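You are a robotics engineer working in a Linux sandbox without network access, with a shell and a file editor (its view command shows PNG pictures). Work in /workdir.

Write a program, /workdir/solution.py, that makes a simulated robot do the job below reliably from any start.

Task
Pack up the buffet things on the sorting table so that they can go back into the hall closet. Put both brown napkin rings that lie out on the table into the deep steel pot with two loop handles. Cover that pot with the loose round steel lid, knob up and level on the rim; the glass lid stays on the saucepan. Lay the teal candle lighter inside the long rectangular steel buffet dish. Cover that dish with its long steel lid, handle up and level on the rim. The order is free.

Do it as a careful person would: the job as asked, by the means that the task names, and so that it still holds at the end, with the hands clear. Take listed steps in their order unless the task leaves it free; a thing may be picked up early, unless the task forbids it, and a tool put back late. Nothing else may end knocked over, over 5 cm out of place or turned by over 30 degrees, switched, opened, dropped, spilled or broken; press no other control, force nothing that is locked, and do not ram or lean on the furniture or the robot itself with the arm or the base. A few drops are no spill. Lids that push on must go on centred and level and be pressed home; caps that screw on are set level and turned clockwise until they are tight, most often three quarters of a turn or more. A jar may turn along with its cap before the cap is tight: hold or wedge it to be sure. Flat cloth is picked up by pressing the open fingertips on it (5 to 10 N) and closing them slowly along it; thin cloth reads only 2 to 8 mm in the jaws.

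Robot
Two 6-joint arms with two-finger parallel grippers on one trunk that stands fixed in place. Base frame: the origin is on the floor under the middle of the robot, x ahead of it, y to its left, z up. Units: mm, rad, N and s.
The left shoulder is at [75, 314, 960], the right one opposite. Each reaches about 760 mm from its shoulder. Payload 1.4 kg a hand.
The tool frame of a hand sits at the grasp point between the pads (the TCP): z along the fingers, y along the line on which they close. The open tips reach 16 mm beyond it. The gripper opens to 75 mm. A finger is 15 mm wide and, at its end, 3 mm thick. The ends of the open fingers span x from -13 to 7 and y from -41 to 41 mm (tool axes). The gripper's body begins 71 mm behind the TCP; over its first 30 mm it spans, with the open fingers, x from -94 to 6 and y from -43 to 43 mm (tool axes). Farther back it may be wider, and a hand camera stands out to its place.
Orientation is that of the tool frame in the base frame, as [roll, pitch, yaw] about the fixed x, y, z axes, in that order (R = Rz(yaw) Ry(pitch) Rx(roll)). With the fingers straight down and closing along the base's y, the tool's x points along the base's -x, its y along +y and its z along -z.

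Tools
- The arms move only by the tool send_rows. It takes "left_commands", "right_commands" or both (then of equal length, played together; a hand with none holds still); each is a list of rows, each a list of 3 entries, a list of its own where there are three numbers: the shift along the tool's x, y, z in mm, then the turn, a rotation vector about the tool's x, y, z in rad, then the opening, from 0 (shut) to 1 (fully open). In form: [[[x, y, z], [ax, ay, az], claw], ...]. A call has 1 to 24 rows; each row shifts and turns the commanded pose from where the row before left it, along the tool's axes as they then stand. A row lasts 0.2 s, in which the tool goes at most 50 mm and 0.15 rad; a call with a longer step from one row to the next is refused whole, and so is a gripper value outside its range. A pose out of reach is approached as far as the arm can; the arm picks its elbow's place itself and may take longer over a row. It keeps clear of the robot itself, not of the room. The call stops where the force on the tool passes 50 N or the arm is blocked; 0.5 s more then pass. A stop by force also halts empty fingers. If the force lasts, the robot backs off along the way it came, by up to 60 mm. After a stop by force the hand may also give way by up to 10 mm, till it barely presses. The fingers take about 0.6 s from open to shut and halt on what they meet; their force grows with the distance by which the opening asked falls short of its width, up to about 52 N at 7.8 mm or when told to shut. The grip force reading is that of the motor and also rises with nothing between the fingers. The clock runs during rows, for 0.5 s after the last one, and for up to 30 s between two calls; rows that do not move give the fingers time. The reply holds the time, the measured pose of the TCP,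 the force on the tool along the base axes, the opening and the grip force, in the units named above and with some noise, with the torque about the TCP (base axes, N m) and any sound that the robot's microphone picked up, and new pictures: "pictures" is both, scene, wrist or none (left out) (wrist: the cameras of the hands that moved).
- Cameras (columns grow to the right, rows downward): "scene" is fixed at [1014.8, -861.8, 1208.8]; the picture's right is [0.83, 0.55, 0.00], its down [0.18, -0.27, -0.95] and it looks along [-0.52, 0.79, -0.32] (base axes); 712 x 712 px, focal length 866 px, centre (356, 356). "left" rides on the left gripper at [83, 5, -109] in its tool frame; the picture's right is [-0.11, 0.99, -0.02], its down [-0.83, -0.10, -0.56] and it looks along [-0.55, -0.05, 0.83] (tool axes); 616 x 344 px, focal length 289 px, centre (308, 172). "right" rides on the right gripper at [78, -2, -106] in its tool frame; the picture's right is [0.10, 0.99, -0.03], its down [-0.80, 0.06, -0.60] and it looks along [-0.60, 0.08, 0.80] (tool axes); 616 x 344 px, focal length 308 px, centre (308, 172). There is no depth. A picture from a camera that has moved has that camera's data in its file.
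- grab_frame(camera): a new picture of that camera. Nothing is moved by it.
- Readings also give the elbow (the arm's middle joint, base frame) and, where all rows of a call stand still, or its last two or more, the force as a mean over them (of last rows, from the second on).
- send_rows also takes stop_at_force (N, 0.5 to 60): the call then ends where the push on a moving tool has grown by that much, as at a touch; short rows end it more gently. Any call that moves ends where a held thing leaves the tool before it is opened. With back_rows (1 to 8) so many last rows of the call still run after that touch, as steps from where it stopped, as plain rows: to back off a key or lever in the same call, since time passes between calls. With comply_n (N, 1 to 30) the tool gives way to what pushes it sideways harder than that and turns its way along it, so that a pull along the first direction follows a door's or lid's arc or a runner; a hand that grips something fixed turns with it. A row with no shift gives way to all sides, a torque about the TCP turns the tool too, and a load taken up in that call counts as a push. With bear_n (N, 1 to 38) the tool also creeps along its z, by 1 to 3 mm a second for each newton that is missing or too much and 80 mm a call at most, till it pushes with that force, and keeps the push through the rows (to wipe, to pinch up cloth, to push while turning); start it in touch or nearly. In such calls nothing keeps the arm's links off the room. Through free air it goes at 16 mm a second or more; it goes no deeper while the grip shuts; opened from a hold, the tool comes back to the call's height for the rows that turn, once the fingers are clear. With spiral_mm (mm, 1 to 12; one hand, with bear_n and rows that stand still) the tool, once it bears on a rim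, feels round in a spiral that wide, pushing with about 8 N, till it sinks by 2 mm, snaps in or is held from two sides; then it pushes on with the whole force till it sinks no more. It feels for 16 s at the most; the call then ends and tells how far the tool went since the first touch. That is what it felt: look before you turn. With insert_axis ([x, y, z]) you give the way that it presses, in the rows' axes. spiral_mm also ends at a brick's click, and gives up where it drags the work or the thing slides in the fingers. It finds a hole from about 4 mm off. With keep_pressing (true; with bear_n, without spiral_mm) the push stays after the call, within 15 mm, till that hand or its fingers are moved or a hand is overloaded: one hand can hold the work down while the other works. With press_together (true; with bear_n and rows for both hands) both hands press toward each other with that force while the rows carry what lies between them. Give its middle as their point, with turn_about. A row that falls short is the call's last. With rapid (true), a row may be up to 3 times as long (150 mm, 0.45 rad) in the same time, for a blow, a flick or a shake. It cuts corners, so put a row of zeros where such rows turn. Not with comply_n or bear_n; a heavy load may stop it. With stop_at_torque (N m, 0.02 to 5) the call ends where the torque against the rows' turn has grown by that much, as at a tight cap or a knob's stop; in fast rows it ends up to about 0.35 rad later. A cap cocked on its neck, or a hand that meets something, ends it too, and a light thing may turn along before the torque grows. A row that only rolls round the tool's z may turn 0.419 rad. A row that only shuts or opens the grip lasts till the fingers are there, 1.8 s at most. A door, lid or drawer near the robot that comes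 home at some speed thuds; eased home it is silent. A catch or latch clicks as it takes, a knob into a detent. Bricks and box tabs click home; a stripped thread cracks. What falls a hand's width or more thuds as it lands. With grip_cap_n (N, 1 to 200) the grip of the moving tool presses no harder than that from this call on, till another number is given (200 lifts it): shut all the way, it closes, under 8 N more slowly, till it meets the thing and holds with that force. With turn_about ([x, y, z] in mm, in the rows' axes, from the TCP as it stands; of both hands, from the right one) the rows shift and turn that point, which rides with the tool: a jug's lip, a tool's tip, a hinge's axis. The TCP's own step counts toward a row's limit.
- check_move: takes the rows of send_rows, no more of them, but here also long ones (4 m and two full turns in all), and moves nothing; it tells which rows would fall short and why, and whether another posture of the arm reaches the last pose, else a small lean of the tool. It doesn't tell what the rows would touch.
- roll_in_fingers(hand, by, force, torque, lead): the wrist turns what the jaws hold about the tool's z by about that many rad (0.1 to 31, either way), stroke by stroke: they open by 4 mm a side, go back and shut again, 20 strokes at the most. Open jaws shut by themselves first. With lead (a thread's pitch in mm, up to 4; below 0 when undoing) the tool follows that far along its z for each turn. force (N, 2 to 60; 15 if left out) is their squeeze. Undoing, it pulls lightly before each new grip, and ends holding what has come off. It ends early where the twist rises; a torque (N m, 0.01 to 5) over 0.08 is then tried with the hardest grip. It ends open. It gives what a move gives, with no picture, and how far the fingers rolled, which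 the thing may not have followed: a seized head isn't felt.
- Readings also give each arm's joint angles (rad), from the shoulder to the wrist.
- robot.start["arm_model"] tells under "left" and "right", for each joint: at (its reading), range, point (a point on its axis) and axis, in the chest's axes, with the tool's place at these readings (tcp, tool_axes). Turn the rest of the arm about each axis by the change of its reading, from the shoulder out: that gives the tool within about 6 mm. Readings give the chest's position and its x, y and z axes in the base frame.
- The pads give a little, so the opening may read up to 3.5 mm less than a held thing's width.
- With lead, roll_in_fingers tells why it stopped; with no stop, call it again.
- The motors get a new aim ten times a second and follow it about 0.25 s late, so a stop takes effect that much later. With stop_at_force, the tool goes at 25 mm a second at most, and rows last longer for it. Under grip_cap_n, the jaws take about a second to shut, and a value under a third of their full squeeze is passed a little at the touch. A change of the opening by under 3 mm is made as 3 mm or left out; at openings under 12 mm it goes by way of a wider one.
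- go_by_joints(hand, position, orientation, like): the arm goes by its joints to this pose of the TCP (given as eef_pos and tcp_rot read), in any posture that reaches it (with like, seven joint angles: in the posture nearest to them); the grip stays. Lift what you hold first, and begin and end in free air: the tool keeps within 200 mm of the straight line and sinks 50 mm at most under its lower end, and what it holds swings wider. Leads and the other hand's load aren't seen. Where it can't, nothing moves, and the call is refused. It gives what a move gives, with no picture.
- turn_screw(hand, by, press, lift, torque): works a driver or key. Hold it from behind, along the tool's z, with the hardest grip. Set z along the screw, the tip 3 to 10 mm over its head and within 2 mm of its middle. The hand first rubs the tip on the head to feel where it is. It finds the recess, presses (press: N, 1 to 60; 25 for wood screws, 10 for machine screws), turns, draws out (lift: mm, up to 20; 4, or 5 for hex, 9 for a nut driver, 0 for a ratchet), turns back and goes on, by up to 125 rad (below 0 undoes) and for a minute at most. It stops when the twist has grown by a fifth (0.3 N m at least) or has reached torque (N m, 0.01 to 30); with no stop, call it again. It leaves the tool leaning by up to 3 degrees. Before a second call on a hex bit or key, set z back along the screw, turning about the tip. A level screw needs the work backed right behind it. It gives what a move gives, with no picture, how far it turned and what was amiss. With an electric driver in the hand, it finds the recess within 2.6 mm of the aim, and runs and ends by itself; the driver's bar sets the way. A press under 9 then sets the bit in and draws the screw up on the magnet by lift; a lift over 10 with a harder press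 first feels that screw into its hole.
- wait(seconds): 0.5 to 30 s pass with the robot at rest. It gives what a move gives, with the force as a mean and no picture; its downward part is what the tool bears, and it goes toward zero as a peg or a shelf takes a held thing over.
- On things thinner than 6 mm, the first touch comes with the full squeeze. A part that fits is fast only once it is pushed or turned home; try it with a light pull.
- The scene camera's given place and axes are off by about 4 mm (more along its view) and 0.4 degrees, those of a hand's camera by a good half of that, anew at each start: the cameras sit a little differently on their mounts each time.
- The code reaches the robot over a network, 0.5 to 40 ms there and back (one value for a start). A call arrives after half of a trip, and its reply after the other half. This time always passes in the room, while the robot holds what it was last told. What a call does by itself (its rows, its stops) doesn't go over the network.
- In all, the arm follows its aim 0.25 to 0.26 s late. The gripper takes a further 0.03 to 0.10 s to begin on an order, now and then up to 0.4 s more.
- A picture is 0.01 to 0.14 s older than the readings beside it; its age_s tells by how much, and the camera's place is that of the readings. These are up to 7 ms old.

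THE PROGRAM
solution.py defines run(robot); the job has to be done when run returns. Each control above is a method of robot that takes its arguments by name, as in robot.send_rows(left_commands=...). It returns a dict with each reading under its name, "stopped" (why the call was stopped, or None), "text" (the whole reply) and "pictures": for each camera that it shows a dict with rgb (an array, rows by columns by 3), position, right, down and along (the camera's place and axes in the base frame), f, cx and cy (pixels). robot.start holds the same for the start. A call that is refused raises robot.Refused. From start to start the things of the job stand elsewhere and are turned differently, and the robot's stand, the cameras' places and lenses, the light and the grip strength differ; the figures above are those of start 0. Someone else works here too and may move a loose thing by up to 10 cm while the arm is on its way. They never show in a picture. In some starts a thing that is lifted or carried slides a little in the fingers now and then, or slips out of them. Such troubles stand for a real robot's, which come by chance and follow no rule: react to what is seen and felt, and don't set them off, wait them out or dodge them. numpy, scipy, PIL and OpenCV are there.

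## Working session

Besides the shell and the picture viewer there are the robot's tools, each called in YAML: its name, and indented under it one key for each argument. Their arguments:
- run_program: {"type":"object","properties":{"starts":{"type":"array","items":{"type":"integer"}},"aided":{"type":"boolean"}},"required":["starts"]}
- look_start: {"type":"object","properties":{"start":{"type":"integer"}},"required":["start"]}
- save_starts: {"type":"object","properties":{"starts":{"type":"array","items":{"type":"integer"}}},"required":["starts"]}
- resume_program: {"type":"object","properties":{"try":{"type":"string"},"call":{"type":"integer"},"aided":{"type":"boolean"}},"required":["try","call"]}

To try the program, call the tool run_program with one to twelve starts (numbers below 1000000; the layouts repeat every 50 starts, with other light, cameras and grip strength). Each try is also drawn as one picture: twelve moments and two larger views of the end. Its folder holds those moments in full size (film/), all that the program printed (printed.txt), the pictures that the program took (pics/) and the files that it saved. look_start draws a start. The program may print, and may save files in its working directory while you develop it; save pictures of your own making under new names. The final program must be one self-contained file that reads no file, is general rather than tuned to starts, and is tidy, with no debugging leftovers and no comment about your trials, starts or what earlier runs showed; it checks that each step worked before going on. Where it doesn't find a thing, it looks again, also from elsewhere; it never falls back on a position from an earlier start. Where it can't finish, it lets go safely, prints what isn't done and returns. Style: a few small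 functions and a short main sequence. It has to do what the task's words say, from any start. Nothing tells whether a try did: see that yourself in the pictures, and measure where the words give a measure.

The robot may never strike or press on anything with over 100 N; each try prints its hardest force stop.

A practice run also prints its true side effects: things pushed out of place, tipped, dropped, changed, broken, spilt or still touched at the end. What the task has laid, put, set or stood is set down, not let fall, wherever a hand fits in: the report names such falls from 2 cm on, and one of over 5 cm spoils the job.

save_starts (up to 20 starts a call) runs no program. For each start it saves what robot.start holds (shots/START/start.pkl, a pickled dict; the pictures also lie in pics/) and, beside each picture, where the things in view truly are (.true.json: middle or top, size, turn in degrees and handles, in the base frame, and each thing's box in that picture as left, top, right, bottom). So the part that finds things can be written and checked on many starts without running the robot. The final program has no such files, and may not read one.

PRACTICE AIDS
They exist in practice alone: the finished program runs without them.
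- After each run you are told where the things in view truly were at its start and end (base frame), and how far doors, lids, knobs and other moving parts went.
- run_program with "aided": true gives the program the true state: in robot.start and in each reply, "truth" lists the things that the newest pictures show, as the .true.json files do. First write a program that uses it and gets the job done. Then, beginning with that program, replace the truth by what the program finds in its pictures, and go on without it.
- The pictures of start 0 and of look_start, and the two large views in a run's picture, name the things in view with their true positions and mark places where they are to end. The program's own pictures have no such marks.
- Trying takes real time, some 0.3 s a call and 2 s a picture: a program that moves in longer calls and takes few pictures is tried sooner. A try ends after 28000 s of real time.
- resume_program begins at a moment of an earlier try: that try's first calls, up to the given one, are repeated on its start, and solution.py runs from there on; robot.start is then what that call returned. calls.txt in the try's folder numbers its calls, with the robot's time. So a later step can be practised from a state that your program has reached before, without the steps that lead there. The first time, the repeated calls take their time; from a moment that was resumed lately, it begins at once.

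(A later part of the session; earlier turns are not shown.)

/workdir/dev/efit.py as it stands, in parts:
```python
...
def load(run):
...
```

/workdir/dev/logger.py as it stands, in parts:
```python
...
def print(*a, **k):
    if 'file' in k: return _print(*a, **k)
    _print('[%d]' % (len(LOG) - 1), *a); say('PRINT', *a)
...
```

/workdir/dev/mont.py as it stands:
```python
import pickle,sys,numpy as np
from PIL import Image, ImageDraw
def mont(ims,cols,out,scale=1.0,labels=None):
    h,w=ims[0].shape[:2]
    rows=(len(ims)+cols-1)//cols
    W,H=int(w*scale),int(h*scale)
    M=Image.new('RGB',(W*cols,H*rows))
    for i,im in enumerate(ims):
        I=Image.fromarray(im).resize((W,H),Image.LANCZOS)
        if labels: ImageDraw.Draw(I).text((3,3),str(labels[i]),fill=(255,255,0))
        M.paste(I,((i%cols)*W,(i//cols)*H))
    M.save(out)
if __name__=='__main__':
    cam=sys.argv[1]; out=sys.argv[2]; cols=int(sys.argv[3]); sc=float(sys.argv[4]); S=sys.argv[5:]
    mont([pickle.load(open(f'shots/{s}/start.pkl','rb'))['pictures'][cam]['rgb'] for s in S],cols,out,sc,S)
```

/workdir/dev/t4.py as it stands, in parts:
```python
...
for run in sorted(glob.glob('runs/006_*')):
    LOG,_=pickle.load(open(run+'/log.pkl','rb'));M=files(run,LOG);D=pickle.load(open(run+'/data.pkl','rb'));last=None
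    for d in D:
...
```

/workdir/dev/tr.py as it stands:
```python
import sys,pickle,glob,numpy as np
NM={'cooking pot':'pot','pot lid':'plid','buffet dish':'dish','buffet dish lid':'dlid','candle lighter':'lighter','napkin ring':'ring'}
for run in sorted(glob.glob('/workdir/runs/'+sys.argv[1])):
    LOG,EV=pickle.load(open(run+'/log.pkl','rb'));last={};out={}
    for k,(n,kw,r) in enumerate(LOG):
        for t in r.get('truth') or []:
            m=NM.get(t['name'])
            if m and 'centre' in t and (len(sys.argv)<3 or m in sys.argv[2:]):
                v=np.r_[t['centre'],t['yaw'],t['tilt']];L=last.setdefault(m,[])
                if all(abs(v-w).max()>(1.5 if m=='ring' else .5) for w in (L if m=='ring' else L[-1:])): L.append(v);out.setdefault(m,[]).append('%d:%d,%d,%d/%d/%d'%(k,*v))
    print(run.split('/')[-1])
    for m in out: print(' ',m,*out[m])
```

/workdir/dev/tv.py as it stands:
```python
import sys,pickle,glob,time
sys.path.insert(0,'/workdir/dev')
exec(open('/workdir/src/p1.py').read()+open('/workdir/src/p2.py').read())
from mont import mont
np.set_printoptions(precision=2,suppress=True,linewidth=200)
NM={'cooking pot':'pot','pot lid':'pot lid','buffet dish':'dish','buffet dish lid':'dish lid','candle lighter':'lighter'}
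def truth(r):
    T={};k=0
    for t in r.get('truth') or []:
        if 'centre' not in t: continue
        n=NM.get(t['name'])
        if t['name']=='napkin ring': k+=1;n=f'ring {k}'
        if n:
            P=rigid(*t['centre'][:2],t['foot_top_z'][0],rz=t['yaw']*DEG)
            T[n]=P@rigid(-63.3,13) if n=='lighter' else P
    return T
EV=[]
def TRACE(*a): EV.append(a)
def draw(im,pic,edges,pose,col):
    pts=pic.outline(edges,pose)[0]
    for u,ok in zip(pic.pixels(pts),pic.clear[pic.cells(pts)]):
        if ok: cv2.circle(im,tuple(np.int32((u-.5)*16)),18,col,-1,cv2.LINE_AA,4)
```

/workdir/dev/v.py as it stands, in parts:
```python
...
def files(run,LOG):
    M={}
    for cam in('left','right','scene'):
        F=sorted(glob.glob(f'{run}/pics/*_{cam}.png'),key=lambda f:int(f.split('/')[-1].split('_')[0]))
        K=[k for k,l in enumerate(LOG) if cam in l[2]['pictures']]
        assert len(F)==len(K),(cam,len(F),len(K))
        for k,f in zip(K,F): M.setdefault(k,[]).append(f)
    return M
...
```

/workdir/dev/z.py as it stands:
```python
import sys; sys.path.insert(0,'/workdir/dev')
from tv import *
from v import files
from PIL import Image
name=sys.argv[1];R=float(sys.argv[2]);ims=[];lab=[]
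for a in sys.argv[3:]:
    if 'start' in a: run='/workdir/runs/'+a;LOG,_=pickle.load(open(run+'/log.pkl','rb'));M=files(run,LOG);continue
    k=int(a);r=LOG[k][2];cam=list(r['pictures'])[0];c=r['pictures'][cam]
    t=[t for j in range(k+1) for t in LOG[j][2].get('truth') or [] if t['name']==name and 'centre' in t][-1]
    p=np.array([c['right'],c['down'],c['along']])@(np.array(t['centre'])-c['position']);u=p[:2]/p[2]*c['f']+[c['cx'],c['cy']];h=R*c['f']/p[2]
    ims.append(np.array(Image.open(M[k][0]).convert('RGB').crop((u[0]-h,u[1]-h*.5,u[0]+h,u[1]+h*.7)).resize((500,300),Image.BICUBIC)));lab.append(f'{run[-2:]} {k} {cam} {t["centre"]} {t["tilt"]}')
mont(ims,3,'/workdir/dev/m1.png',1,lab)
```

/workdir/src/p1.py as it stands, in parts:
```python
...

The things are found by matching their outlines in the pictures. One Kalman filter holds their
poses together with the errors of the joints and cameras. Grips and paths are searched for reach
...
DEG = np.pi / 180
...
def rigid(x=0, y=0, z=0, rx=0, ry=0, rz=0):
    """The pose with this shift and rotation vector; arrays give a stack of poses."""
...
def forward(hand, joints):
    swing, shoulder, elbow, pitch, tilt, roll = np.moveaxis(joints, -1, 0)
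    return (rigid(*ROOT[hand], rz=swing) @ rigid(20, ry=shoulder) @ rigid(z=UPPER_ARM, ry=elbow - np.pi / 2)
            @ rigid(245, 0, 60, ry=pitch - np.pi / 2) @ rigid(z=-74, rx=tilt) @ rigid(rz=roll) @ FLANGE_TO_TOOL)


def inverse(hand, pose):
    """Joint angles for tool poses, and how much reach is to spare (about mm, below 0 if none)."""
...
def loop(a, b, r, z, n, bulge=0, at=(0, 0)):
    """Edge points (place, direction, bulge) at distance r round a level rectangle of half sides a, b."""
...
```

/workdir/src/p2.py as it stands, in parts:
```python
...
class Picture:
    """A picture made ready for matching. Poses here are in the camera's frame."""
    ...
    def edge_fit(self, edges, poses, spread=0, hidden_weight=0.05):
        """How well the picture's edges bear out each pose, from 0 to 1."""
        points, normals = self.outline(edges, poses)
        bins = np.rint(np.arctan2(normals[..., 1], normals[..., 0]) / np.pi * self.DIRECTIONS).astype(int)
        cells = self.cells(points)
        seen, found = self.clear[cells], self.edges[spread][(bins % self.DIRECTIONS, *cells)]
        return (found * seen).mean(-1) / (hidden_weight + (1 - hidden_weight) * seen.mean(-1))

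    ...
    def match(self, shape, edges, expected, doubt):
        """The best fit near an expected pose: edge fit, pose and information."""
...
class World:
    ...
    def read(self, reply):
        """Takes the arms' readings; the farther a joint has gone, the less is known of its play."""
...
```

View /workdir/dev/m1.png

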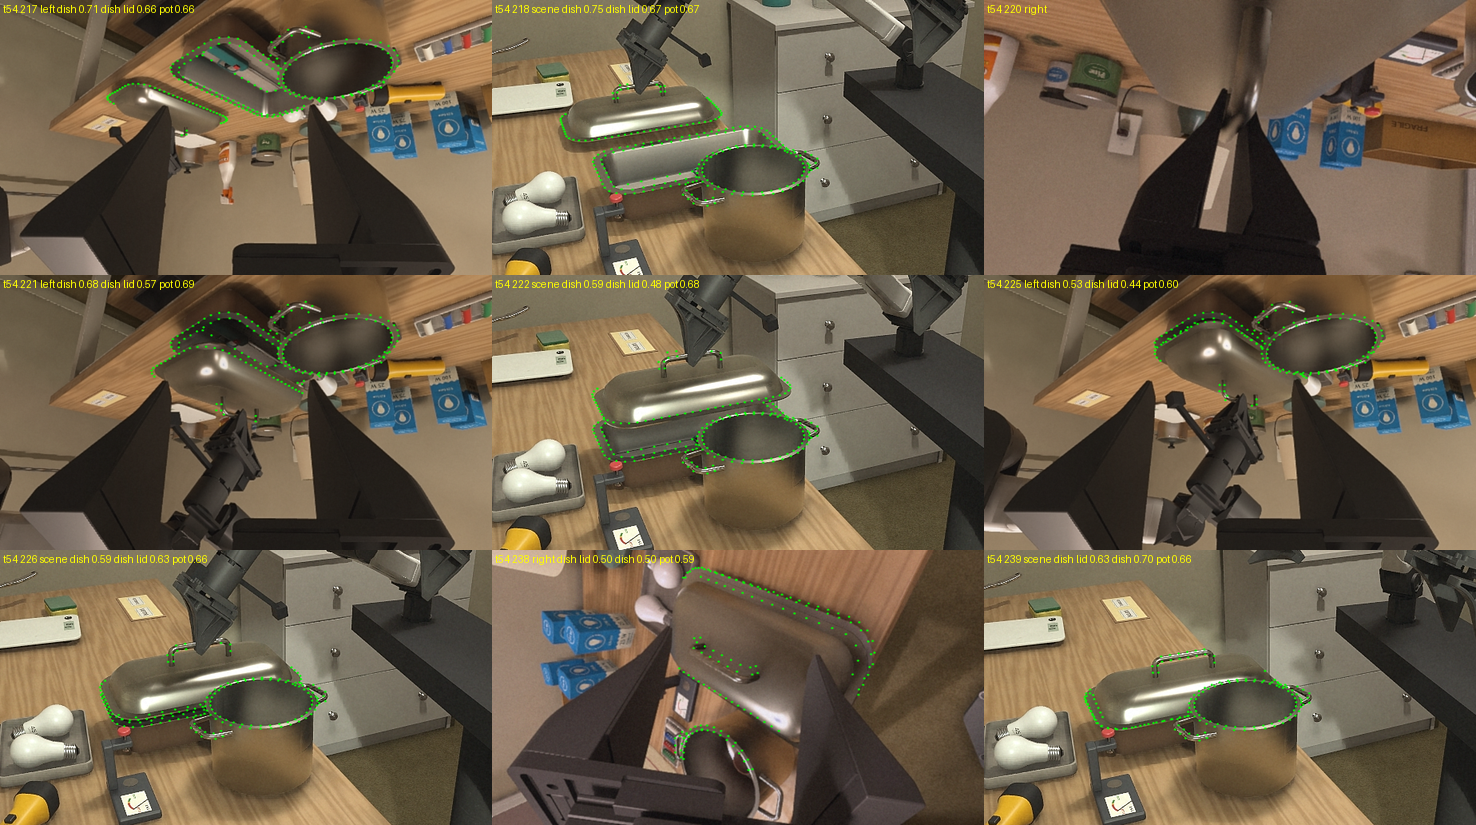

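```bash
cd /workdir && awk '{print substr($0,1,170)}' runs/008_start53/trace.txt | grep -E "PRINT|find|placed|better|LOOK (ring|pot lid|dish lid|lighter)" | awk -F'[][ ]' '$2>=55' | uniq | head -150; python dev/tr.py '008_start5[23]'
```

```text
[56 126s] LOOK ring 1 True  true-est [ 0.5 -0.7  2.9] yaw 36.0 tilt 0/0.0
[57 126s] LOOK ring 1 True  true-est [ 0.6 -0.7  3. ] yaw 36.0 tilt 0/0.0
[57 126s] placed ring 1 [ 49.6 151.6  -0.2] tilt 0.0 yaw 73.2
[60 134s] better left ring 1 0.64 0.74 2.9852244386180455
[62 134s] LOOK ring 1 True  true-est [ 0.9 -1.   2.3] yaw 36.0 tilt 0/0.0
[65 139s] LOOK ring 1 True  true-est [ 0.7 -0.8  2.1] yaw 36.0 tilt 0/0.0
[68 143s] better left ring 1 0.44 0.57 10.716420928494305
[68 143s] PRINT ring 1: the ring 1 has moved
[75 156s] better scene ring 2 0.56 0.63 1.744894937218989
[77 160s] LOOK ring 1 True  true-est [ 0.9 -1.9  0.9] yaw 24.4 tilt 0/0.0
[78 160s] LOOK ring 1 True  true-est [ 0.4 -1.5  0.8] yaw 24.4 tilt 0/0.0
[78 160s] placed ring 1 [ 49.8 152.3   0.1] tilt 0.0 yaw 84.8
[83 167s] LOOK ring 1 True  true-est [-0.2 -1.5  1.2] yaw 24.4 tilt 0/0.0
[85 171s] better left ring 1 0.49 0.6 9.35671275639758
[85 171s] PRINT ring 1: the ring 1 has moved
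[94 188s] LOOK ring 1 True  true-est [ 0.5 -4.4  0.4] yaw -73.7 tilt 0/0.0
[95 188s] LOOK ring 1 True  true-est [ 0.4 -2.9  0.3] yaw -73.7 tilt 0/0.0
[95 188s] placed ring 1 [ 50.  153.7   0.4] tilt 0.0 yaw -177.3
[98 197s] better left ring 1 0.64 0.74 5.092446747194506
[100 197s] LOOK ring 1 True  true-est [ 0.3 -2.6  0.1] yaw -73.7 tilt 0/0.0
[103 201s] LOOK ring 1 True  true-est [ 0.4 -2.7 -0.1] yaw -73.7 tilt 0/0.0
[107 205s] LOOK ring 1 False  true-est [ 0.4 -2.7 -0.1] yaw -73.7 tilt 0/0.0
[112 209s] better scene ring 2 0.63 0.71 1.4249537591166457
[112 209s] LOOK ring 1 True  true-est [ 1.4 -1.1 -2.6] yaw -72.8 tilt 2/2.0
[116 216s] LOOK ring 1 True  true-est [ 0.9 -4.5 -2.7] yaw -73.3 tilt 15/14.6
[127 244s] LOOK ring 1 False  true-est [ 7.5 -6.4  0.4] yaw -64.7 tilt 0/0.0
[150 274s] PRINT ring 1: the ring 1 can't be found
[153 279s] better scene ring 2 0.58 0.65 2.081893193934819
[176 310s] PRINT ring 1: the ring 1 can't be found
[203 352s] PRINT ring 1: the ring 1 can't be found
[206 357s] better scene ring 2 0.61 0.68 3.7901014750691315
[229 389s] find ring 1 left 0.48 [529.25 118.87 802.9 ]
[231 395s] better left ring 1 0.53 0.6 7.224299790856057
[231 395s] LOOK ring 1 True  true-est [-1.5 -2.3  3.1] yaw 81.7 tilt 0/0.0
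[232 395s] better scene ring 2 0.57 0.65 2.149505500219853
[232 395s] LOOK ring 1 False  true-est [-1.5 -2.3  3.1] yaw 81.7 tilt 0/0.0
[232 395s] placed ring 1 [-32.9 -15.1  -0. ] tilt 0.0 yaw -4.0
[237 403s] LOOK ring 2 True  true-est [-0.4  0.7 -1. ] yaw -21.0 tilt 0/0.0
[238 403s] LOOK ring 2 True  true-est [-0.5  0.9 -1. ] yaw -21.0 tilt 0/0.0
[238 403s] placed ring 2 [-44.  151.1  -0.1] tilt 0.0 yaw 68.6
[243 412s] LOOK ring 2 True  true-est [-0.3  0.6 -0.8] yaw -21.0 tilt 0/0.0
[246 417s] LOOK ring 2 False  true-est [89.7  1.6 -0.8] yaw -19.0 tilt 0/0.0
[246 417s] PRINT ring 2: the ring 2 is not where it was
[253 431s] better scene ring 2 0.04 0.6 83.71545632152318
[258 438s] LOOK ring 2 True  true-est [-1.2 -0.8 -1. ] yaw 73.5 tilt 0/0.0
[259 438s] LOOK ring 2 True  true-est [-1.1 -0.7 -1. ] yaw 73.5 tilt 0/0.0
[259 438s] placed ring 2 [ 46.5 140.4  -0. ] tilt 0.1 yaw 156.1
[262 446s] better left ring 2 0.58 0.7 2.330780349901787
[264 446s] LOOK ring 2 True  true-est [-0.9 -0.9 -1.3] yaw 73.5 tilt 0/0.0
[266 451s] better left ring 2 0.55 0.62 8.084633225384147
[266 451s] PRINT ring 2: the ring 2 has moved
[277 475s] LOOK ring 2 True  true-est [ 1.1 -1.1 -1.5] yaw 61.4 tilt 0/0.0
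[278 475s] LOOK ring 2 True  true-est [ 0.  -1.  -1.4] yaw 61.4 tilt 0/0.0
[278 475s] placed ring 2 [ 45.2 141.    0.1] tilt 0.1 yaw 168.2
[283 482s] LOOK ring 2 True  true-est [-0.  -1.2 -1.5] yaw 61.4 tilt 0/0.0
[285 486s] better left ring 2 0.53 0.61 9.27844988888665
[285 486s] PRINT ring 2: the ring 2 has moved
[296 513s] LOOK ring 2 True  true-est [ 0.2 -1.  -1.5] yaw -67.1 tilt 0/0.0
[297 513s] better scene pot 0.56 0.63 6.1337877319151906
[297 513s] LOOK ring 2 True  true-est [-0.3 -1.2 -1.5] yaw -67.1 tilt 0/0.0
[297 513s] placed ring 2 [ 45.7 141.2   0.2] tilt 0.1 yaw -63.3
[302 521s] LOOK ring 2 True  true-est [-0.3 -1.2 -1.7] yaw -67.1 tilt 0/0.0
[304 525s] better left ring 2 0.6 0.68 9.396603724118007
[304 525s] PRINT ring 2: the ring 2 has moved
[311 538s] better scene ring 2 0.52 0.61 2.0989679051552543
[313 542s] LOOK ring 2 True  true-est [-0.9 -1.2 -2. ] yaw -78.6 tilt 0/0.0
[314 542s] LOOK ring 2 True  true-est [-0.7 -0.9 -2. ] yaw -78.6 tilt 0/0.0
[314 542s] placed ring 2 [ 46.1 141.    0.4] tilt 0.1 yaw -51.9
[319 550s] LOOK ring 2 True  true-est [-0.7 -0.9 -2.1] yaw -78.6 tilt 0/0.0
[322 554s] LOOK ring 2 True  true-est [-0.7 -0.9 -2.2] yaw -78.6 tilt 0/0.0
[326 558s] LOOK ring 2 True  true-est [-0.6 -0.9 -2.2] yaw -78.6 tilt 0/0.0
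[331 562s] LOOK ring 2 True  true-est [ 3.1  0.2 -4.1] yaw -76.7 tilt 6/5.2
[335 568s] LOOK ring 2 True  true-est [-0.3 -4.2 -3.3] yaw -77.0 tilt 14/14.5
[347 599s] LOOK ring 2 True  true-est [-1.4 -2.  -0.7] yaw -68.9 tilt 0/0.2
[348 599s] LOOK ring 2 False  true-est [-1.4 -2.  -0.7] yaw -68.9 tilt 0/0.2
[348 599s] placed ring 2 [10.5 28.1  3.1] tilt 0.2 yaw -158.7
[355 614s] LOOK lighter True  true-est [-2.1  2.5 -1.8] yaw -0.3 tilt 0/0.0
[356 614s] LOOK lighter False  true-est [-2.1  2.5 -1.8] yaw -0.3 tilt 0/0.0
[356 614s] placed lighter [ -62.7 -140.5    0. ] tilt 0.0 yaw -1.2
[361 621s] LOOK lighter True  true-est [-2.7  3.7 -1.7] yaw -0.2 tilt 0/0.0
[364 625s] LOOK lighter True  true-est [-2.7  3.4 -1.7] yaw -0.2 tilt 0/0.0
[368 629s] LOOK lighter True  true-est [-0.9  3.3 -1.9] yaw -0.2 tilt 0/0.0
[373 633s] LOOK lighter True  true-est [ 2.2  1.  -2.7] yaw -0.2 tilt 1/4.0
[377 639s] LOOK lighter True  true-est [-2.5  1.9 10. ] yaw 0.4 tilt 10/9.3
[387 662s] LOOK lighter True  true-est [ 0.1  2.5 -2.2] yaw 0.2 tilt 0/0.3
[388 662s] LOOK lighter False  true-est [ 0.1  2.5 -2.2] yaw 0.2 tilt 0/0.3
[388 662s] placed lighter [-73.3  -8.7   3.9] tilt 0.4 yaw -2.5
[393 670s] LOOK dish lid True  true-est [ 3.9  9.2 -1.8] yaw 0.3 tilt 0/0.0
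[394 670s] LOOK dish lid True  true-est [ 4.1  8.9 -1.8] yaw 0.3 tilt 0/0.0
[394 670s] placed dish lid [ -10.2 -378.9   -0.3] tilt 0.1 yaw -81.6
[400 680s] LOOK dish lid True  true-est [ 4.2  8.5 -1.7] yaw 0.4 tilt 0/0.0
[403 684s] LOOK dish lid True  true-est [ 4.7  8.5 -2. ] yaw 0.4 tilt 0/0.0
[407 687s] LOOK dish lid True  true-est [ 5.   8.2 -2. ] yaw 0.4 tilt 0/0.0
[412 691s] better scene pot 0.6 0.67 6.4684496944868055
[412 691s] LOOK dish lid True  true-est [ 6.6  7.5 -2.8] yaw 0.4 tilt 2/1.4
[416 698s] LOOK dish lid True  true-est [ 4.8  3.1 -3.3] yaw 0.6 tilt 2/2.1
[420 702s] LOOK dish lid True  true-est [ 2.8  3.4 -2.1] yaw 0.9 tilt 0/0.2
[432 725s] LOOK dish lid True  true-est [ 2.6  5.2 -2.7] yaw 0.7 tilt 0/0.5
[433 725s] LOOK dish lid True  true-est [ 2.8  4.9 -1.5] yaw 0.5 tilt 0/0.1
[433 725s] placed dish lid [-0.8  0.5 64.4] tilt 0.2 yaw 0.3
[439 738s] LOOK pot lid True  true-est [-0.9  3.5 -2.8] yaw -68.9 tilt 0/0.0
[440 738s] LOOK pot lid True  true-est [-0.9  3.5 -2.8] yaw -68.9 tilt 0/0.0
[440 738s] placed pot lid [-11.4 320.3  -0.1] tilt 0.1 yaw -75.5
[445 744s] LOOK pot lid True  true-est [-0.9  3.6 -2.6] yaw -69.1 tilt 0/0.0
[448 748s] LOOK pot lid True  true-est [-1.   3.5 -2.5] yaw -69.2 tilt 0/0.0
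[452 751s] LOOK pot lid True  true-est [-1.   3.4 -2.4] yaw -69.2 tilt 0/0.0
[458 756s] LOOK pot lid True  true-est [-1.3  2.3 -2.7] yaw -68.8 tilt 0/0.2
[462 762s] LOOK pot lid True  true-est [ 0.8  3.3 -2.6] yaw -69.2 tilt 0/0.4
[466 766s] LOOK pot lid True  true-est [ 1.   3.9 -1.9] yaw -68.4 tilt 0/0.1
[479 791s] LOOK pot lid True  true-est [ 4.   4.3 -2.3] yaw -68.4 tilt 2/2.0
[480 791s] better scene pot 0.38 0.58 4.290281209732765
[480 791s] LOOK pot lid True  true-est [ 1.   3.6 -2.2] yaw -68.3 tilt 2/2.2
[480 791s] placed pot lid [  4.   -0.2 121.2] tilt 2.3 yaw -64.2
[485 799s] better scene pot 0.36 0.61 5.161293483553542
[485 799s] LOOK pot lid True  true-est [ 0.8  3.6 -1.9] yaw -68.3 tilt 2/2.2
[488 802s] better scene pot 0.35 0.61 4.763991410400868
[488 802s] LOOK pot lid True  true-est [ 0.8  3.6 -1.9] yaw -68.3 tilt 2/2.2
[492 806s] better scene pot 0.34 0.55 5.652606063848221
[492 806s] LOOK pot lid True  true-est [ 0.8  3.5 -1.8] yaw -68.3 tilt 2/2.2
[497 810s] LOOK pot lid True  true-est [ 0.9  4.2 -1.6] yaw -68.5 tilt 1/1.1
[500 810s] LOOK pot lid True  true-est [ 1.   4.3 -1.5] yaw -68.4 tilt 1/1.1
[504 817s] LOOK pot lid True  true-est [ 1.8  3.8 -2. ] yaw -68.8 tilt 1/1.1
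[515 839s] LOOK pot lid True  true-est [ 2.6  4.6 -1.7] yaw -68.9 tilt 0/0.2
[516 839s] better scene pot 0.38 0.61 5.414501513246522
[516 839s] LOOK pot lid True  true-est [ 0.9  3.9 -1.2] yaw -68.9 tilt 0/0.4
[516 839s] placed pot lid [  2.    0.5 121.5] tilt 0.4 yaw -33.6
[517 842s] PRINT All packed.
[517 842s] PRINT cpu 162
008_start52
  ring 0:521,232,818/51/180 0:592,255,818/91/0 88:594,256,819/92/4 89:594,256,855/92/4 93:513,120,959/64/15 95:513,120,957/64/15 97:537,141,872/36/20 98:537,148,857/36/22 99:536,144,846/36/21 100:535,146,831/36/22 101:542,149,822/24/0 127:525,232,822/56/168 128:524,232,854/57/168 132:520,83,965/51/165 136:524,85,848/77/176 137:522,84,835/77/176 138:521,85,823/77/176 139:521,86,822/77/180
  plid 0:592,421,830/94/0 251:592,422,830/94/0 252:585,420,852/94/2 253:593,422,863/94/0 257:525,148,994/54/1 261:533,109,971/49/0 265:530,105,968/49/5 266:530,105,956/49/6 267:532,110,956/49/6 268:531,108,952/49/1 269:531,107,952/49/0
  pot 0:531,108,865/-2/0
  lighter 0:532,-227,814/162/0 163:534,-227,814/161/0 166:532,-232,814/163/0 167:529,-232,842/164/1 171:519,-102,907/170/6 175:511,-90,834/174/1 176:511,-89,828/174/1 177:511,-89,818/174/1 178:510,-89,818/174/0 180:512,-89,818/173/0
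  dlid 0:509,-457,842/74/0 206:509,-456,842/74/0 207:503,-455,864/74/2 211:475,-170,962/167/2 212:505,-118,943/172/2 216:526,-89,929/175/0 220:523,-90,914/175/0 221:524,-90,923/175/0 222:523,-90,907/175/0
  dish 0:524,-90,836/-5/0
008_start53
  ring 0:495,283,816/56/0 0:589,295,816/117/0 108:590,296,817/118/2 109:588,296,845/118/2 113:543,156,968/71/15 117:526,124,847/79/12 118:527,121,835/79/13 119:529,120,825/79/13 120:530,117,820/86/0 244:585,284,816/58/0 327:586,283,819/60/5 328:587,283,852/60/6 332:549,144,964/6/14 336:563,164,860/-42/11 337:564,166,840/-48/11 338:563,166,833/-48/11 339:564,165,825/-48/11 340:566,166,820/-39/0
  plid 0:501,456,828/44/0 453:500,455,828/44/0 454:493,452,851/44/2 455:500,455,862/44/0 459:544,162,991/68/0 463:563,142,973/56/0 467:559,139,961/56/5 468:562,138,971/55/6 469:559,139,958/56/6 470:561,139,954/55/6 471:563,141,954/55/6 472:565,141,949/56/2 493:564,141,949/56/2 494:560,143,979/56/1 501:561,139,966/86/1 505:559,140,967/86/6 506:561,139,954/86/6 507:563,144,954/86/6 508:563,142,951/86/1 509:563,142,950/86/0
  pot 0:561,140,863/10/0 471:562,140,863/10/0 472:564,142,863/9/0 493:563,141,863/9/0 494:562,142,863/9/0 508:563,142,863/9/0
  lighter 0:573,-201,812/0/0 369:573,-202,812/0/0 370:572,-202,838/0/1 374:559,-72,923/0/10 378:562,-70,835/1/1 379:561,-72,830/0/0 380:561,-73,818/0/0 381:560,-71,816/-1/0
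  dlid 0:572,-420,841/100/0 409:567,-419,866/100/2 413:551,-76,945/-178/2 414:551,-76,944/-178/2 417:573,-48,928/-178/0 421:571,-47,908/-178/1 422:570,-47,913/-178/0 423:571,-46,918/-178/0 424:571,-45,906/-178/0
  dish 0:572,-47,835/2/0
```

```bash
cd /workdir && python dev/v.py 008_start53 68 85 106 110 114 127 231 347 432 && awk '{print substr($0,1,170)}' runs/008_start53/trace.txt | awk -F'[][ ]' '$2>=104 && $2<=130'
```

```text
[104 203s] sent left [576.0, 317.3, 846.1] lag [-1.1  0.6 -5.9] [ 0.1  0.6  0.2 -0.3 -0.   0.1] F [-2.5, -0.2, 1.0] open 38.1 
[104 203s]   miss [-1.8  0.  -2.8] [ 0.   0.1  0.4 -0.1 -0.   0. ] of 10
[105 205s] sent left [577.9, 317.5, 827.7] lag [-1.5  0.2 -6.6] [ 0.   0.3  1.  -1.  -0.  -0.1] F [-0.9, -0.5, 0.6] open 38.1 
[105 205s]   miss [0.1 0.2 0.8] [ 0.   0.3 -0.8  0.8  0.1  0.1] of 19
[106 205s]    chk left pot lid like 0.77 surprise 3.5 step [-2.2  2.2  2.9  0.   0.1 -0.4]
[107 205s]    chk scene pot lid like 0.91 surprise 0.1 step [ 0.2 -0.1 -0.4 -0.  -0.   0. ]
[107 205s]    chk scene ring 2 like 0.69 surprise 0.0 step [ 0.9  0.3  0.7 -0.  -0.1  0. ]
[107 205s]    chk scene pot like 0.35 surprise 0.1 step [ 0.   0.2  0.1 -0.   0.   0.1]
[107 205s] LOOK ring 1 False  true-est [ 0.4 -2.7 -0.1] yaw -73.7 tilt 0/0.0
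[108 207s] sent left [577.9, 317.4, 826.5] lag [-1.5  0.3 -5.4] [ 0.   0.4  0.5 -0.5  0.  -0.1] F [1.0, -0.1, 2.1] open 6.5 
[109 209s] sent left [576.2, 317.1, 855.7] lag [ 3.5  0.7 13. ] [ 0.1 -1.5 -0.  -0.2 -0.  -0.2] F [-2.0, -0.1, -3.2] open 6.5 
[109 209s]   miss [-1.8 -0.2 -5.7] [-0.   0.7 -0.2  0.3  0.1  0.1] of 35
[110 209s]    see left ring 1 like 0.73 surprise 0.4 step [-0.2  0.5  3.   2.1  0.8  0. ]
[111 209s]    see right pot like 0.64 surprise 1.4 step [ 1.5  6.6  5.8  0.5 -0.2  0.3]
[111 209s]    chk right ring 2 like 0.74 surprise 0.1 step [-0.4  0.6  0.9  0.  -0.  -0. ]
[111 209s]    chk right dish like 0.70 surprise 1.7 step [-1.9  0.7 -1.2  0.3  0.3 -0.3]
[112 209s]    see scene pot like 0.53 surprise 0.0 step [-0.   0.2  0.1 -0.  -0.   0. ]
[112 209s]    chk scene ring 2 like 0.66 surprise 0.1 step [ 2.   0.3  1.8  0.  -0.1  0. ]
[112 209s] better scene ring 2 0.63 0.71 1.4249537591166457
[112 209s]    chk scene dish like 0.60 surprise 0.1 step [-0.1 -0.2 -0.   0.   0.  -0. ]
[112 209s] LOOK pot True  true-est [ 0.8  0.9 -0.1] yaw 1.9 tilt 0/0.0
[112 209s] LOOK ring 1 True  true-est [ 1.4 -1.1 -2.6] yaw -72.8 tilt 2/2.0
[112 209s] transfer ring 1 3.5
[112 209s] route left 4.3
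[113 216s] sent left [547.8, 175.8, 981.4] lag [-0.2 -0.9 -0.2] [-0.2 -0.2  0.5 -0.4  0.4  0.2] F [3.8, -0.6, 1.8] open 6.5 
[113 216s]   miss [1.1 0.  1.3] [-0.  -0.2  0.2 -0.4  0.2 -0.3] of 419
[114 216s]    see left pot like 0.64 surprise 1.3 step [-0.3  1.6  0.5  0.1  0.4 -0.1]
[114 216s]    see left ring 1 like 0.83 surprise 0.2 step [0.5 0.1 0.7 0.1 0.4 0. ]
[114 216s]    chk left dish like 0.71 surprise 3.8 step [-3.1 -0.4 -0.4 -0.1  0.3 -0.8]
[115 216s]    see right pot like 0.66 surprise 0.5 step [-0.1  0.7 -0.3  0.1  0.2 -0. ]
[115 216s]    chk right ring 2 like 0.75 surprise 0.1 step [-0.3  0.3  0.7  0.  -0.  -0. ]
[115 216s]    chk right dish like 0.69 surprise 1.2 step [-1.6  0.5 -0.6  0.2  0.2 -0.2]
[116 216s]    see scene pot like 0.65 surprise 0.1 step [-0.1  0.1  0.1  0.  -0.  -0. ]
[116 216s]    chk scene ring 2 like 0.68 surprise 0.5 step [ 4.1  0.4  3.4  0.  -0.1  0. ]
[116 216s]    chk scene dish like 0.72 surprise 0.0 step [-0.1 -0.3 -0.1  0.   0.   0. ]
[116 216s] LOOK pot True  true-est [ 0.1  1.  -0.6] yaw 1.8 tilt 0/0.0
[116 216s] LOOK ring 1 True  true-est [ 0.9 -4.5 -2.7] yaw -73.3 tilt 15/14.6
[116 216s] transfer ring 1 4.0
[116 216s] route left 3.1
[117 222s] sent left [530.4, 149.1, 857.2] lag [ 0.2 -1.6 -4.1] [ 0.   1.1 -1.   0.4 -0.4  0.4] F [-5.7, 1.2, 0.1] open 6.5 
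[117 222s]   miss [-0.3  2.9  4. ] [ 0.2 -1.3  1.6 -0.8  0.2 -0.2] of 202
[118 224s] sent left [530.9, 144.2, 844.9] lag [-1.4 -3.1 -5.8] [-0.3  0.5  0.3 -0.5 -0.2  0.1] F [1.7, 0.0, 1.3] open 6.5 
[118 224s]   miss [ 0.2 -2.   1.6] [-0.1  0.5 -1.4  1.  -0.3  0.2] of 14
[119 225s] sent left [533.1, 145.4, 835.2] lag [-2.2  1.2 -9.3] [-0.1 -0.1  2.2 -1.8  0.3 -0.5] F [8.1, -1.9, 5.4] open 6.5 
[119 225s]   miss [ 2.4 -0.9  6. ] [-0.   0.3 -1.9  1.3  0.1  0.2] of 16
[120 227s] sent left [530.9, 145.6, 828.7] lag [ 0.   1.  -2.8] [ 0.   0.1  0.4 -0.4  0.1 -0.4] F [2.1, -0.3, 0.5] open 20.5 
[121 229s] sent left [531.8, 145.4, 865.1] lag [1.2 0.5 5.3] [ 0.  -1.2  1.1 -0.8  0.1 -0.3] F [-10.5, 3.1, -2.9] open 20.5 
[121 229s]   miss [ 0.7 -0.1  1.5] [ 0.   0.6 -1.4  1.  -0.  -0.1] of 35
[121 229s] route left 1.4
[122 233s] sent left [297.4, 296.7, 1074.0] lag [-3.3 -0.  -0. ] [-0.1 -0.7  0.5  0.2  0.2 -0.1] F [1.3, -1.1, 2.4] open 20.5 
[122 233s]   miss [-0.5  1.  -3.3] [ 0.4 -0.6  1.3 -0.9 -0.3 -0.4] of 455
[123 234s] sent left [295.9, 296.5, 1073.4] lag [-1.8  0.2  0.6] [-0.1 -0.4  0.2  0.1  0.2 -0. ] F [0.8, -0.1, 1.8] open 74.8 
[123 234s] route left 0.0
[124 236s] sent left [299.4, 295.0, 1077.2] lag [-0.6  0.   0.8] [-0.1 -0.2  0.   0.   0.1 -0.1] F [0.4, 0.8, 1.3] open 74.8 
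[124 236s]   miss [ 1.6 -0.8 -0. ] [-0.4  0.2 -0.1 -0.2  0.5  0.7] of 7
[124 236s] route right 0.4
[125 239s] sent right [304.2, -295.0, 1077.9] lag [-2.4 -0.5 -0.1] [-0.3 -0.2  0.1  0.4  0.4  0.2] F [2.1, 0.4, 3.0] open 75.1 
[125 239s]   miss [ 2.1  0.6 -2. ] [ 0.2  0.4  0.2 -0.4 -0.1 -0.1] of 279
[125 239s] route left 0.7
[126 244s] sent left [526.1, 89.1, 1031.3] lag [ 2.5 -2.3 -5. ] [-0.2  1.  -0.4 -0.2  0.5 -0.4] F [-3.8, 4.3, -2.3] open 74.8 
[126 244s]   miss [-0.2  0.4  4. ] [ 0.1 -0.5  0.1 -0.  -0.3 -0.3] of 570
[127 244s]    see left ring 1 like 0.38 surprise 0.1 step [-0.4 -2.9  0.1  0.1  0.1  0. ]
[127 244s]    chk left dish like 0.67 surprise 3.3 step [-4.4  0.4 -1.1  0.1  0.3 -1.2]
[127 244s]    chk left pot like 0.67 surprise 1.0 step [ 1.1 -0.4 -1.5  0.1  0.  -0.1]
[127 244s] LOOK ring 1 False  true-est [ 7.5 -6.4  0.4] yaw -64.7 tilt 0/0.0
[129 244s] route left 0.1
[130 247s] sent left [524.0, 148.4, 1012.7] lag [-0.7  1.6 -3. ] [ 0.1 -0.1  0.9 -0.3  0.2  0.2] F [-5.9, 3.8, -4.2] open 74.8 
[130 247s]   miss [ 1.5  1.3 -4. ] [ 0.1  1.1 -1.1  0.7  0.3  0. ] of 153
```

View /workdir/dev/m1.png

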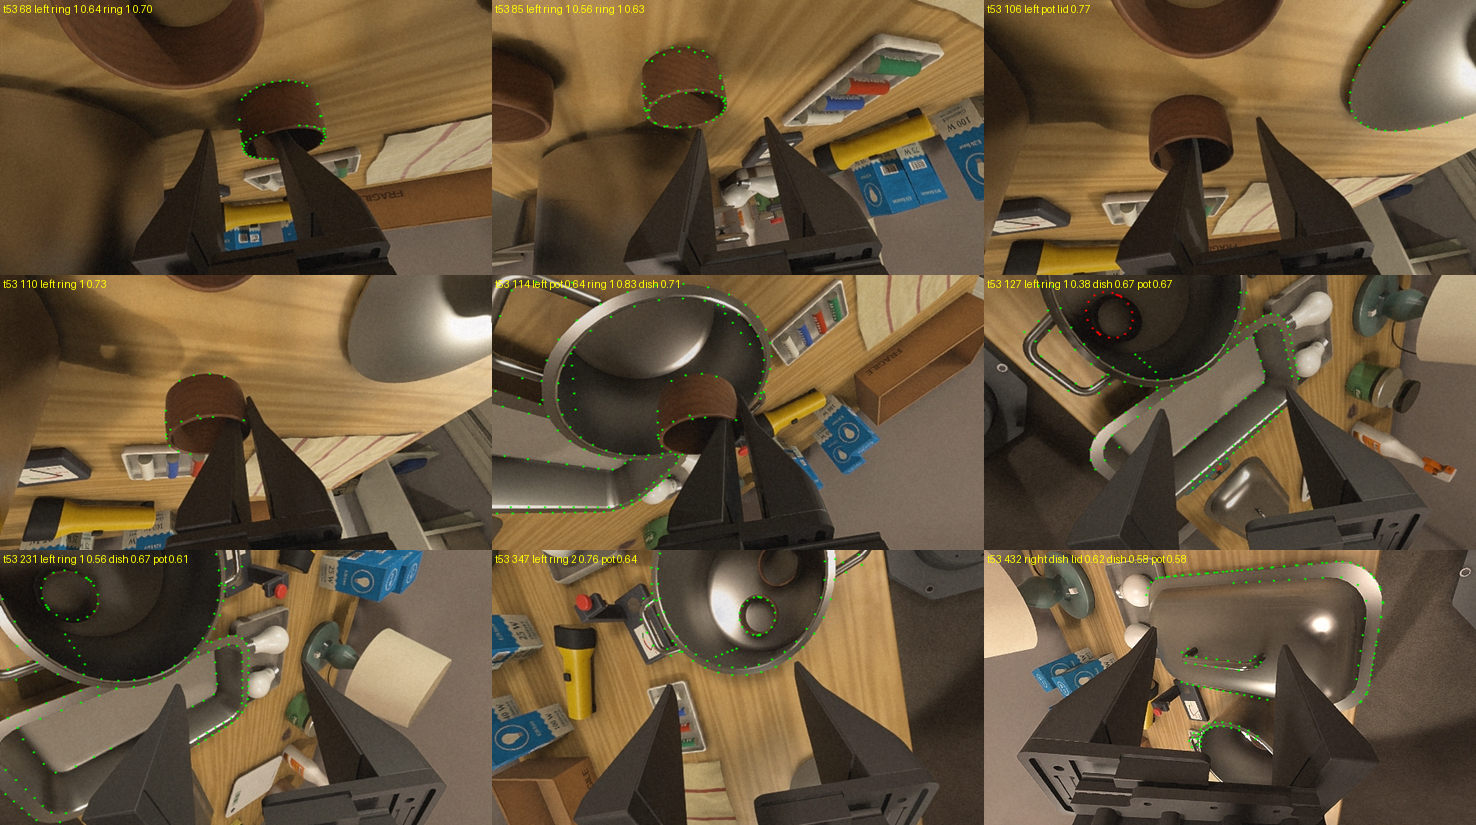

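```bash
cd /workdir && cat > dev/sag.py <<'E'
import sys,re,glob,pickle,numpy as np
sys.path.insert(0,'/workdir')
exec(open('/workdir/src/p1.py').read())
np.set_printoptions(precision=2,suppress=True,linewidth=200)
for run in sorted(glob.glob('runs/'+sys.argv[1])):
    LOG,_=pickle.load(open(run+'/log.pkl','rb'));rows={}
    for l in open(run+'/trace.txt'):
        m=re.match(r'\[(\d+) .*sent (\w+) .*lag \[.*?\] \[(.*?)\] F .* open ([\d.]+)',l)
        if not m: continue
        k,h,lag,op=int(m[1]),m[2],np.array(m[3].split(),float),float(m[4])
        if abs(lag).max()>6: break
        r=LOG[k][2];q=inverse(h,rigid(*r[h+'_eef_pos'],*Rotation.from_euler('xyz',r[h+'_tcp_rot']).as_rotvec()))[0]
        J=(forward(h,q+1e-4*np.eye(6))-forward(h,q))[:,2,3]/1e-4
        shut=LOG[k][1][h+'_commands'][-1][2]==0
        kind='free' if not shut else 'plid' if 30<op<34 else 'dlid' if h=='right' and 8<op<11 and r[h+'_eef_pos'][2]>890 else 'small'
        rows.setdefault(kind,[]).append((lag*DEG,J))
    for kind,v in rows.items():
        L=np.array([a for a,b in v]);J=np.array([b for a,b in v])
        print(run[-2:],kind,len(v),'rad/m*80',(L*J).sum(0)/((J*J).sum(0)+1)*1e3*80,'mean lag',L.mean(0)/DEG)
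E
python dev/sag.py '00[78]_*'
```

```text
52 free 21 rad/m*80 [ 0.    0.61  0.16  4.65  6.   12.25] mean lag [ 0.06 -0.2  -0.04 -0.2   0.2  -0.05]
52 plid 34 rad/m*80 [-0.    2.38 -0.2  17.26 55.09 42.97] mean lag [ 0.03 -0.84  0.04 -0.87  0.25 -0.14]
52 small 2 rad/m*80 [ 0.    0.42 -1.03 -5.17 19.   42.57] mean lag [ 0.2  -0.15  0.25  0.35  0.3  -0.2 ]
54 free 17 rad/m*80 [-0.   -0.2   0.45  2.29  2.89  7.07] mean lag [ 0.09  0.07 -0.1  -0.06  0.14 -0.  ]
54 plid 25 rad/m*80 [-0.    1.56  1.81 12.8   7.55 47.66] mean lag [ 0.06 -0.56 -0.42 -0.68  0.09 -0.07]
54 small 1 rad/m*80 [   0.     -0.28    0.      4.98 -159.59   58.7 ] mean lag [ 0.3  0.1  0.  -0.3  1.  -0.1]
52 free 105 rad/m*80 [ 0.   -1.4   1.6  -0.66  5.85 10.71] mean lag [-0.04  0.3  -0.34  0.11  0.04  0.08]
52 small 19 rad/m*80 [ 0.   -1.26  1.59  5.78  4.25  6.08] mean lag [-0.04  0.43 -0.32 -0.06  0.06  0.06]
52 dlid 6 rad/m*80 [   0.      1.92    9.84   20.61   19.26 -329.29] mean lag [-0.02 -0.63 -2.03 -0.27 -0.17  0.27]
52 plid 9 rad/m*80 [ 0.    2.2   2.62 13.86 24.3  35.26] mean lag [ 0.03 -0.78 -0.59 -0.66 -0.07  0.  ]
53 free 124 rad/m*80 [ 0.   -0.39 -0.41  4.14  5.21 18.56] mean lag [-0.    0.03  0.08 -0.11  0.08 -0.09]
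53 small 6 rad/m*80 [ -0.    -0.07  -2.12  12.18  11.4  -17.53] mean lag [-0.08  0.03  0.42 -0.5   0.02 -0.02]
54 free 88 rad/m*80 [ 0.   -0.37 -1.03  4.8   4.56  7.49] mean lag [-0.04  0.04  0.21 -0.18  0.09 -0.01]
54 small 20 rad/m*80 [-0.   -0.3  -1.2   7.46  0.77 18.1 ] mean lag [-0.1   0.1   0.25 -0.35  0.24 -0.07]
54 dlid 7 rad/m*80 [ -0.     5.72  -1.16  35.32  42.98 156.74] mean lag [ 0.07 -2.37  0.31 -3.09 -0.46 -0.17]
```

```bash
cd /workdir && cat > dev/scan.py <<'E'
import sys,glob,pickle,numpy as np
sys.path.insert(0,'/workdir/dev')
from v import files
from PIL import Image
TRACE=lambda *a:None
exec(open('/workdir/src/p1.py').read()+open('/workdir/src/p2.py').read())
name=sys.argv[1];a,b=float(sys.argv[2]),float(sys.argv[3]);bulge=float(sys.argv[4])
R=np.arange(*map(float,sys.argv[5].split(':')));Z=np.arange(*map(float,sys.argv[6].split(':')))
tot={};n={}
for run in sorted(glob.glob('runs/'+sys.argv[7])):
    LOG,_=pickle.load(open(run+'/log.pkl','rb'));D=pickle.load(open(run+'/data.pkl','rb'));M=files(run,LOG);cnt=0
    for d in D:
        if d['name']!=name or d['carrier']!='table' or not 0<=d['off']<12: continue
        cam=list(LOG[d['call']][2]['pictures'])[0]
        if cam=='scene':
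            cnt+=1
            if cnt>2: continue
        P=Picture(cam,dict(LOG[d['call']][2]['pictures'][cam],rgb=np.array(Image.open(M[d['call']][0]).convert('RGB'))));P.clear=cv2.imdecode(d['clear'],0)
        if P.edge_fit(d['edges'],d['pose'])<.65: continue
        S=np.array([[P.edge_fit(loop(a,b,r,z,80,bulge),d['pose']) for r in R] for z in Z])
        k=cam=='scene';tot[k]=tot.get(k,0)+S;n[k]=n.get(k,0)+1
for k in tot:
    print('scene' if k else 'wrist',n[k]);print('    ',*['%3d'%r for r in R])
    for z,row in zip(Z,tot[k]/n[k]): print('%4.1f'%z,*['%3d'%(100*v) for v in row])
E
python dev/scan.py "dish lid" 117 42.7 0 22:49:1 -2:9:1.5 '008*'
```

```text
wrist 19
      22  23  24  25  26  27  28  29  30  31  32  33  34  35  36  37  38  39  40  41  42  43  44  45  46  47  48
-2.0  18  20  22  22  23  23  24  24  26  28  28  27  27  26  26  27  29  29  32  34  35  40  45  46  49  48  41
-0.5  16  18  20  23  23  24  24  26  27  29  30  30  28  26  24  25  26  28  28  30  35  39  48  59  62  53  40
 1.0  17  18  20  21  22  23  24  27  28  29  32  33  32  27  24  24  25  26  25  27  30  38  53  68  67  52  38
 2.5  18  19  19  20  21  22  23  26  28  30  34  37  34  30  27  24  24  23  23  23  29  41  56  65  60  48  37
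 4.0  19  19  20  20  21  22  22  24  27  30  34  38  36  32  29  27  25  23  21  23  33  45  52  54  50  43  37
 5.5  20  20  20  20  21  22  23  24  27  30  34  36  36  34  32  29  26  23  23  29  37  43  43  42  40  39  35
 7.0  21  21  20  20  21  23  24  25  28  31  34  34  35  35  32  29  25  25  30  36  39  36  35  35  34  34  33
 8.5  21  22  21  21  22  23  24  26  29  32  34  34  34  34  31  27  27  31  36  38  35  31  31  31  30  31  31
scene 4
      22  23  24  25  26  27  28  29  30  31  32  33  34  35  36  37  38  39  40  41  42  43  44  45  46  47  48
-2.0  25  26  26  26  22  18  19  20  23  26  31  35  35  33  30  28  30  33  35  35  36  38  44  49  50  49  45
-0.5  18  21  22  22  24  24  25  26  26  29  31  33  31  28  24  23  29  33  36  38  40  45  51  57  56  52  44
 1.0  16  15  16  19  20  20  22  27  31  35  38  39  34  27  22  22  25  27  29  32  37  47  55  62  61  54  44
 2.5  18  17  16  15  15  17  20  24  28  33  38  43  41  37  33  30  27  22  21  25  32  42  51  56  57  51  45
 4.0  21  19  17  17  18  19  19  21  25  30  35  39  40  39  40  36  31  26  25  27  32  37  42  45  46  42  37
 5.5  19  19  19  20  20  22  22  25  27  29  30  33  34  37  37  32  27  26  30  34  39  41  40  39  38  33  29
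 7.0  17  17  18  19  21  24  25  27  29  29  29  32  36  37  32  26  23  24  30  35  39  41  41  40  38  34  28
 8.5  14  15  14  16  19  22  24  25  27  27  30  35  39  38  32  26  24  25  27  30  31  32  33  34  37  37  33
```

```bash
cd /workdir && python dev/z.py "buffet dish lid" 190 008_start54 199 44 200 239 008_start53 393 394 432 433 008_start52 216
```

```text
Traceback (most recent call last):
  File "/workdir/dev/z.py", line 8, in <module>
    k=int(a);r=LOG[k][2];cam=list(r['pictures'])[0];c=r['pictures'][cam]
                             ~~~~~~~~~~~~~~~~~~~^^^
IndexError: list index out of range
```

View /workdir/dev/m1.png

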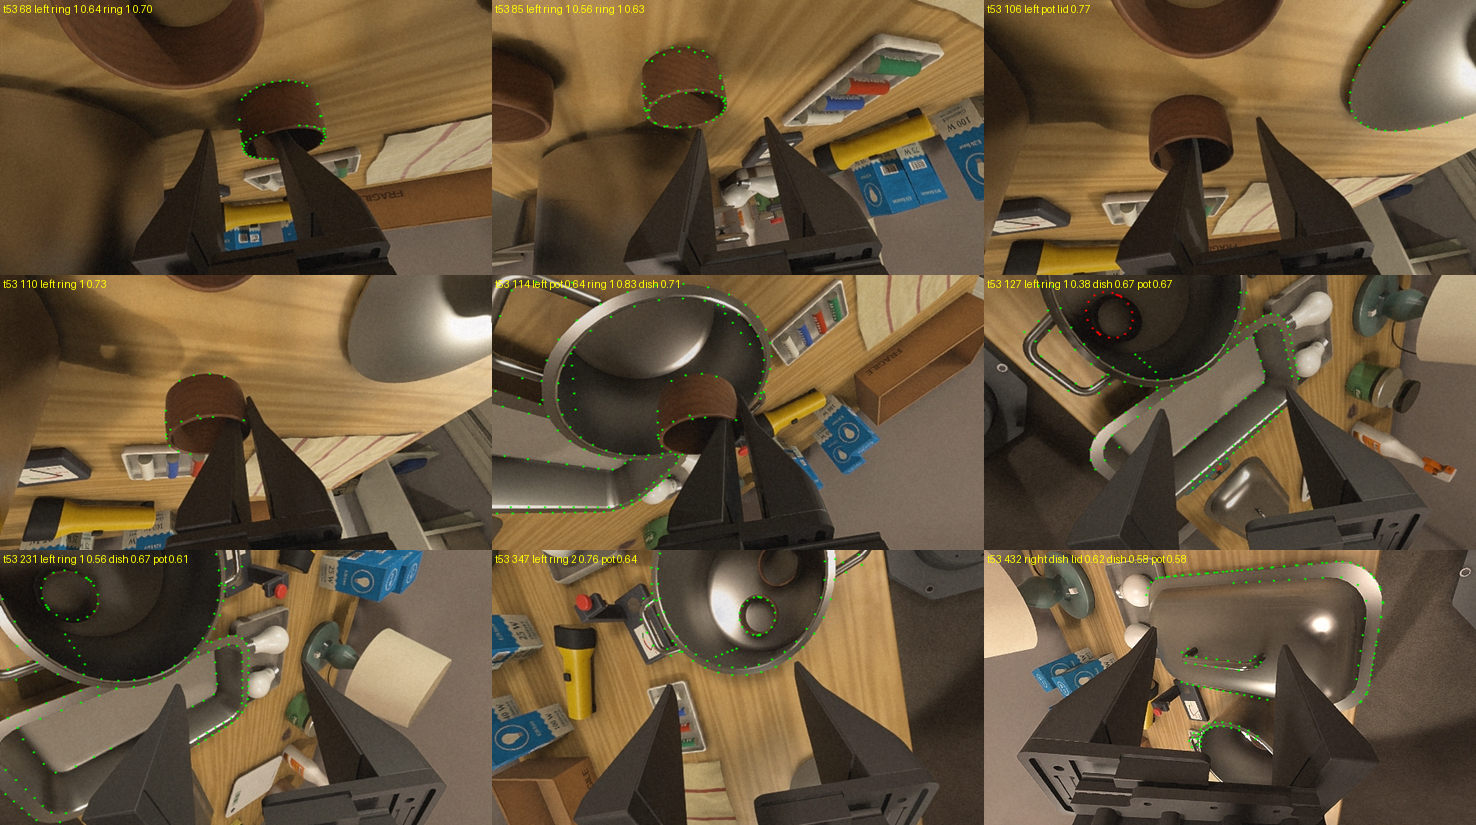

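```bash
cd /workdir && python dev/z.py "buffet dish lid" 190 008_start54 199 44 200 239 238 221 008_start53 393 394 433; python dev/scan.py "dish lid" 117 42.7 24 -4:16:1 8:24:1.5 '008*'
```

```text
wrist 19
      -4  -3  -2  -1   0   1   2   3   4   5   6   7   8   9  10  11  12  13  14  15
 8.0  25  27  27  28  29  31  33  35  38  40  42  50  58  54  48  44  42  41  40  37
 9.5  27  29  31  32  33  35  37  40  41  41  45  55  51  48  47  45  42  40  37  34
11.0  27  32  34  35  37  40  42  44  44  45  52  49  46  44  43  43  40  36  33  30
12.5  30  33  36  38  41  43  45  45  47  53  49  44  41  39  37  39  36  31  29  28
14.0  32  35  38  43  46  45  44  45  50  50  43  40  39  37  35  34  33  30  26  25
15.5  35  39  43  46  47  44  41  42  46  42  39  37  37  36  34  32  32  29  26  25
17.0  39  42  45  46  44  41  37  40  37  36  35  34  35  35  32  31  31  31  28  25
18.5  40  44  45  43  41  38  38  35  32  31  32  32  32  30  30  30  30  31  30  28
20.0  40  43  42  42  39  38  36  31  29  29  30  30  29  27  27  27  29  29  30  30
21.5  39  40  40  39  37  36  32  30  28  29  30  29  27  25  25  24  26  27  28  29
23.0  37  39  38  36  36  32  30  30  30  30  29  28  26  25  24  23  24  25  26  27
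scene 4
      -4  -3  -2  -1   0   1   2   3   4   5   6   7   8   9  10  11  12  13  14  15
 8.0  20  23  27  32  37  42  47  48  46  41  40  45  49  53  53  53  54  49  45  40
 9.5  25  25  27  33  38  43  47  49  47  47  50  54  54  55  56  55  51  45  41  35
11.0  39  38  40  41  43  43  42  41  40  45  50  51  50  54  57  55  52  44  34  28
12.5  47  50  53  55  53  49  40  36  35  37  38  36  37  42  49  52  52  46  39  32
14.0  45  49  53  55  53  47  42  39  38  36  29  24  26  31  41  46  47  46  40  35
15.5  42  42  43  43  41  36  36  38  40  37  34  32  33  35  38  41  42  40  35  31
17.0  40  39  37  34  30  27  30  35  35  33  35  38  41  45  46  47  43  36  28  23
18.5  38  40  37  34  32  33  33  33  28  27  30  35  39  44  45  47  45  41  33  26
20.0  38  38  39  37  38  41  39  32  27  25  26  29  31  34  36  41  43  42  38  33
21.5  36  37  38  38  41  39  36  30  26  27  29  31  31  31  31  32  34  34  33  31
23.0  32  31  32  35  36  31  28  26  27  30  32  33  32  31  29  29  30  29  28  26
```

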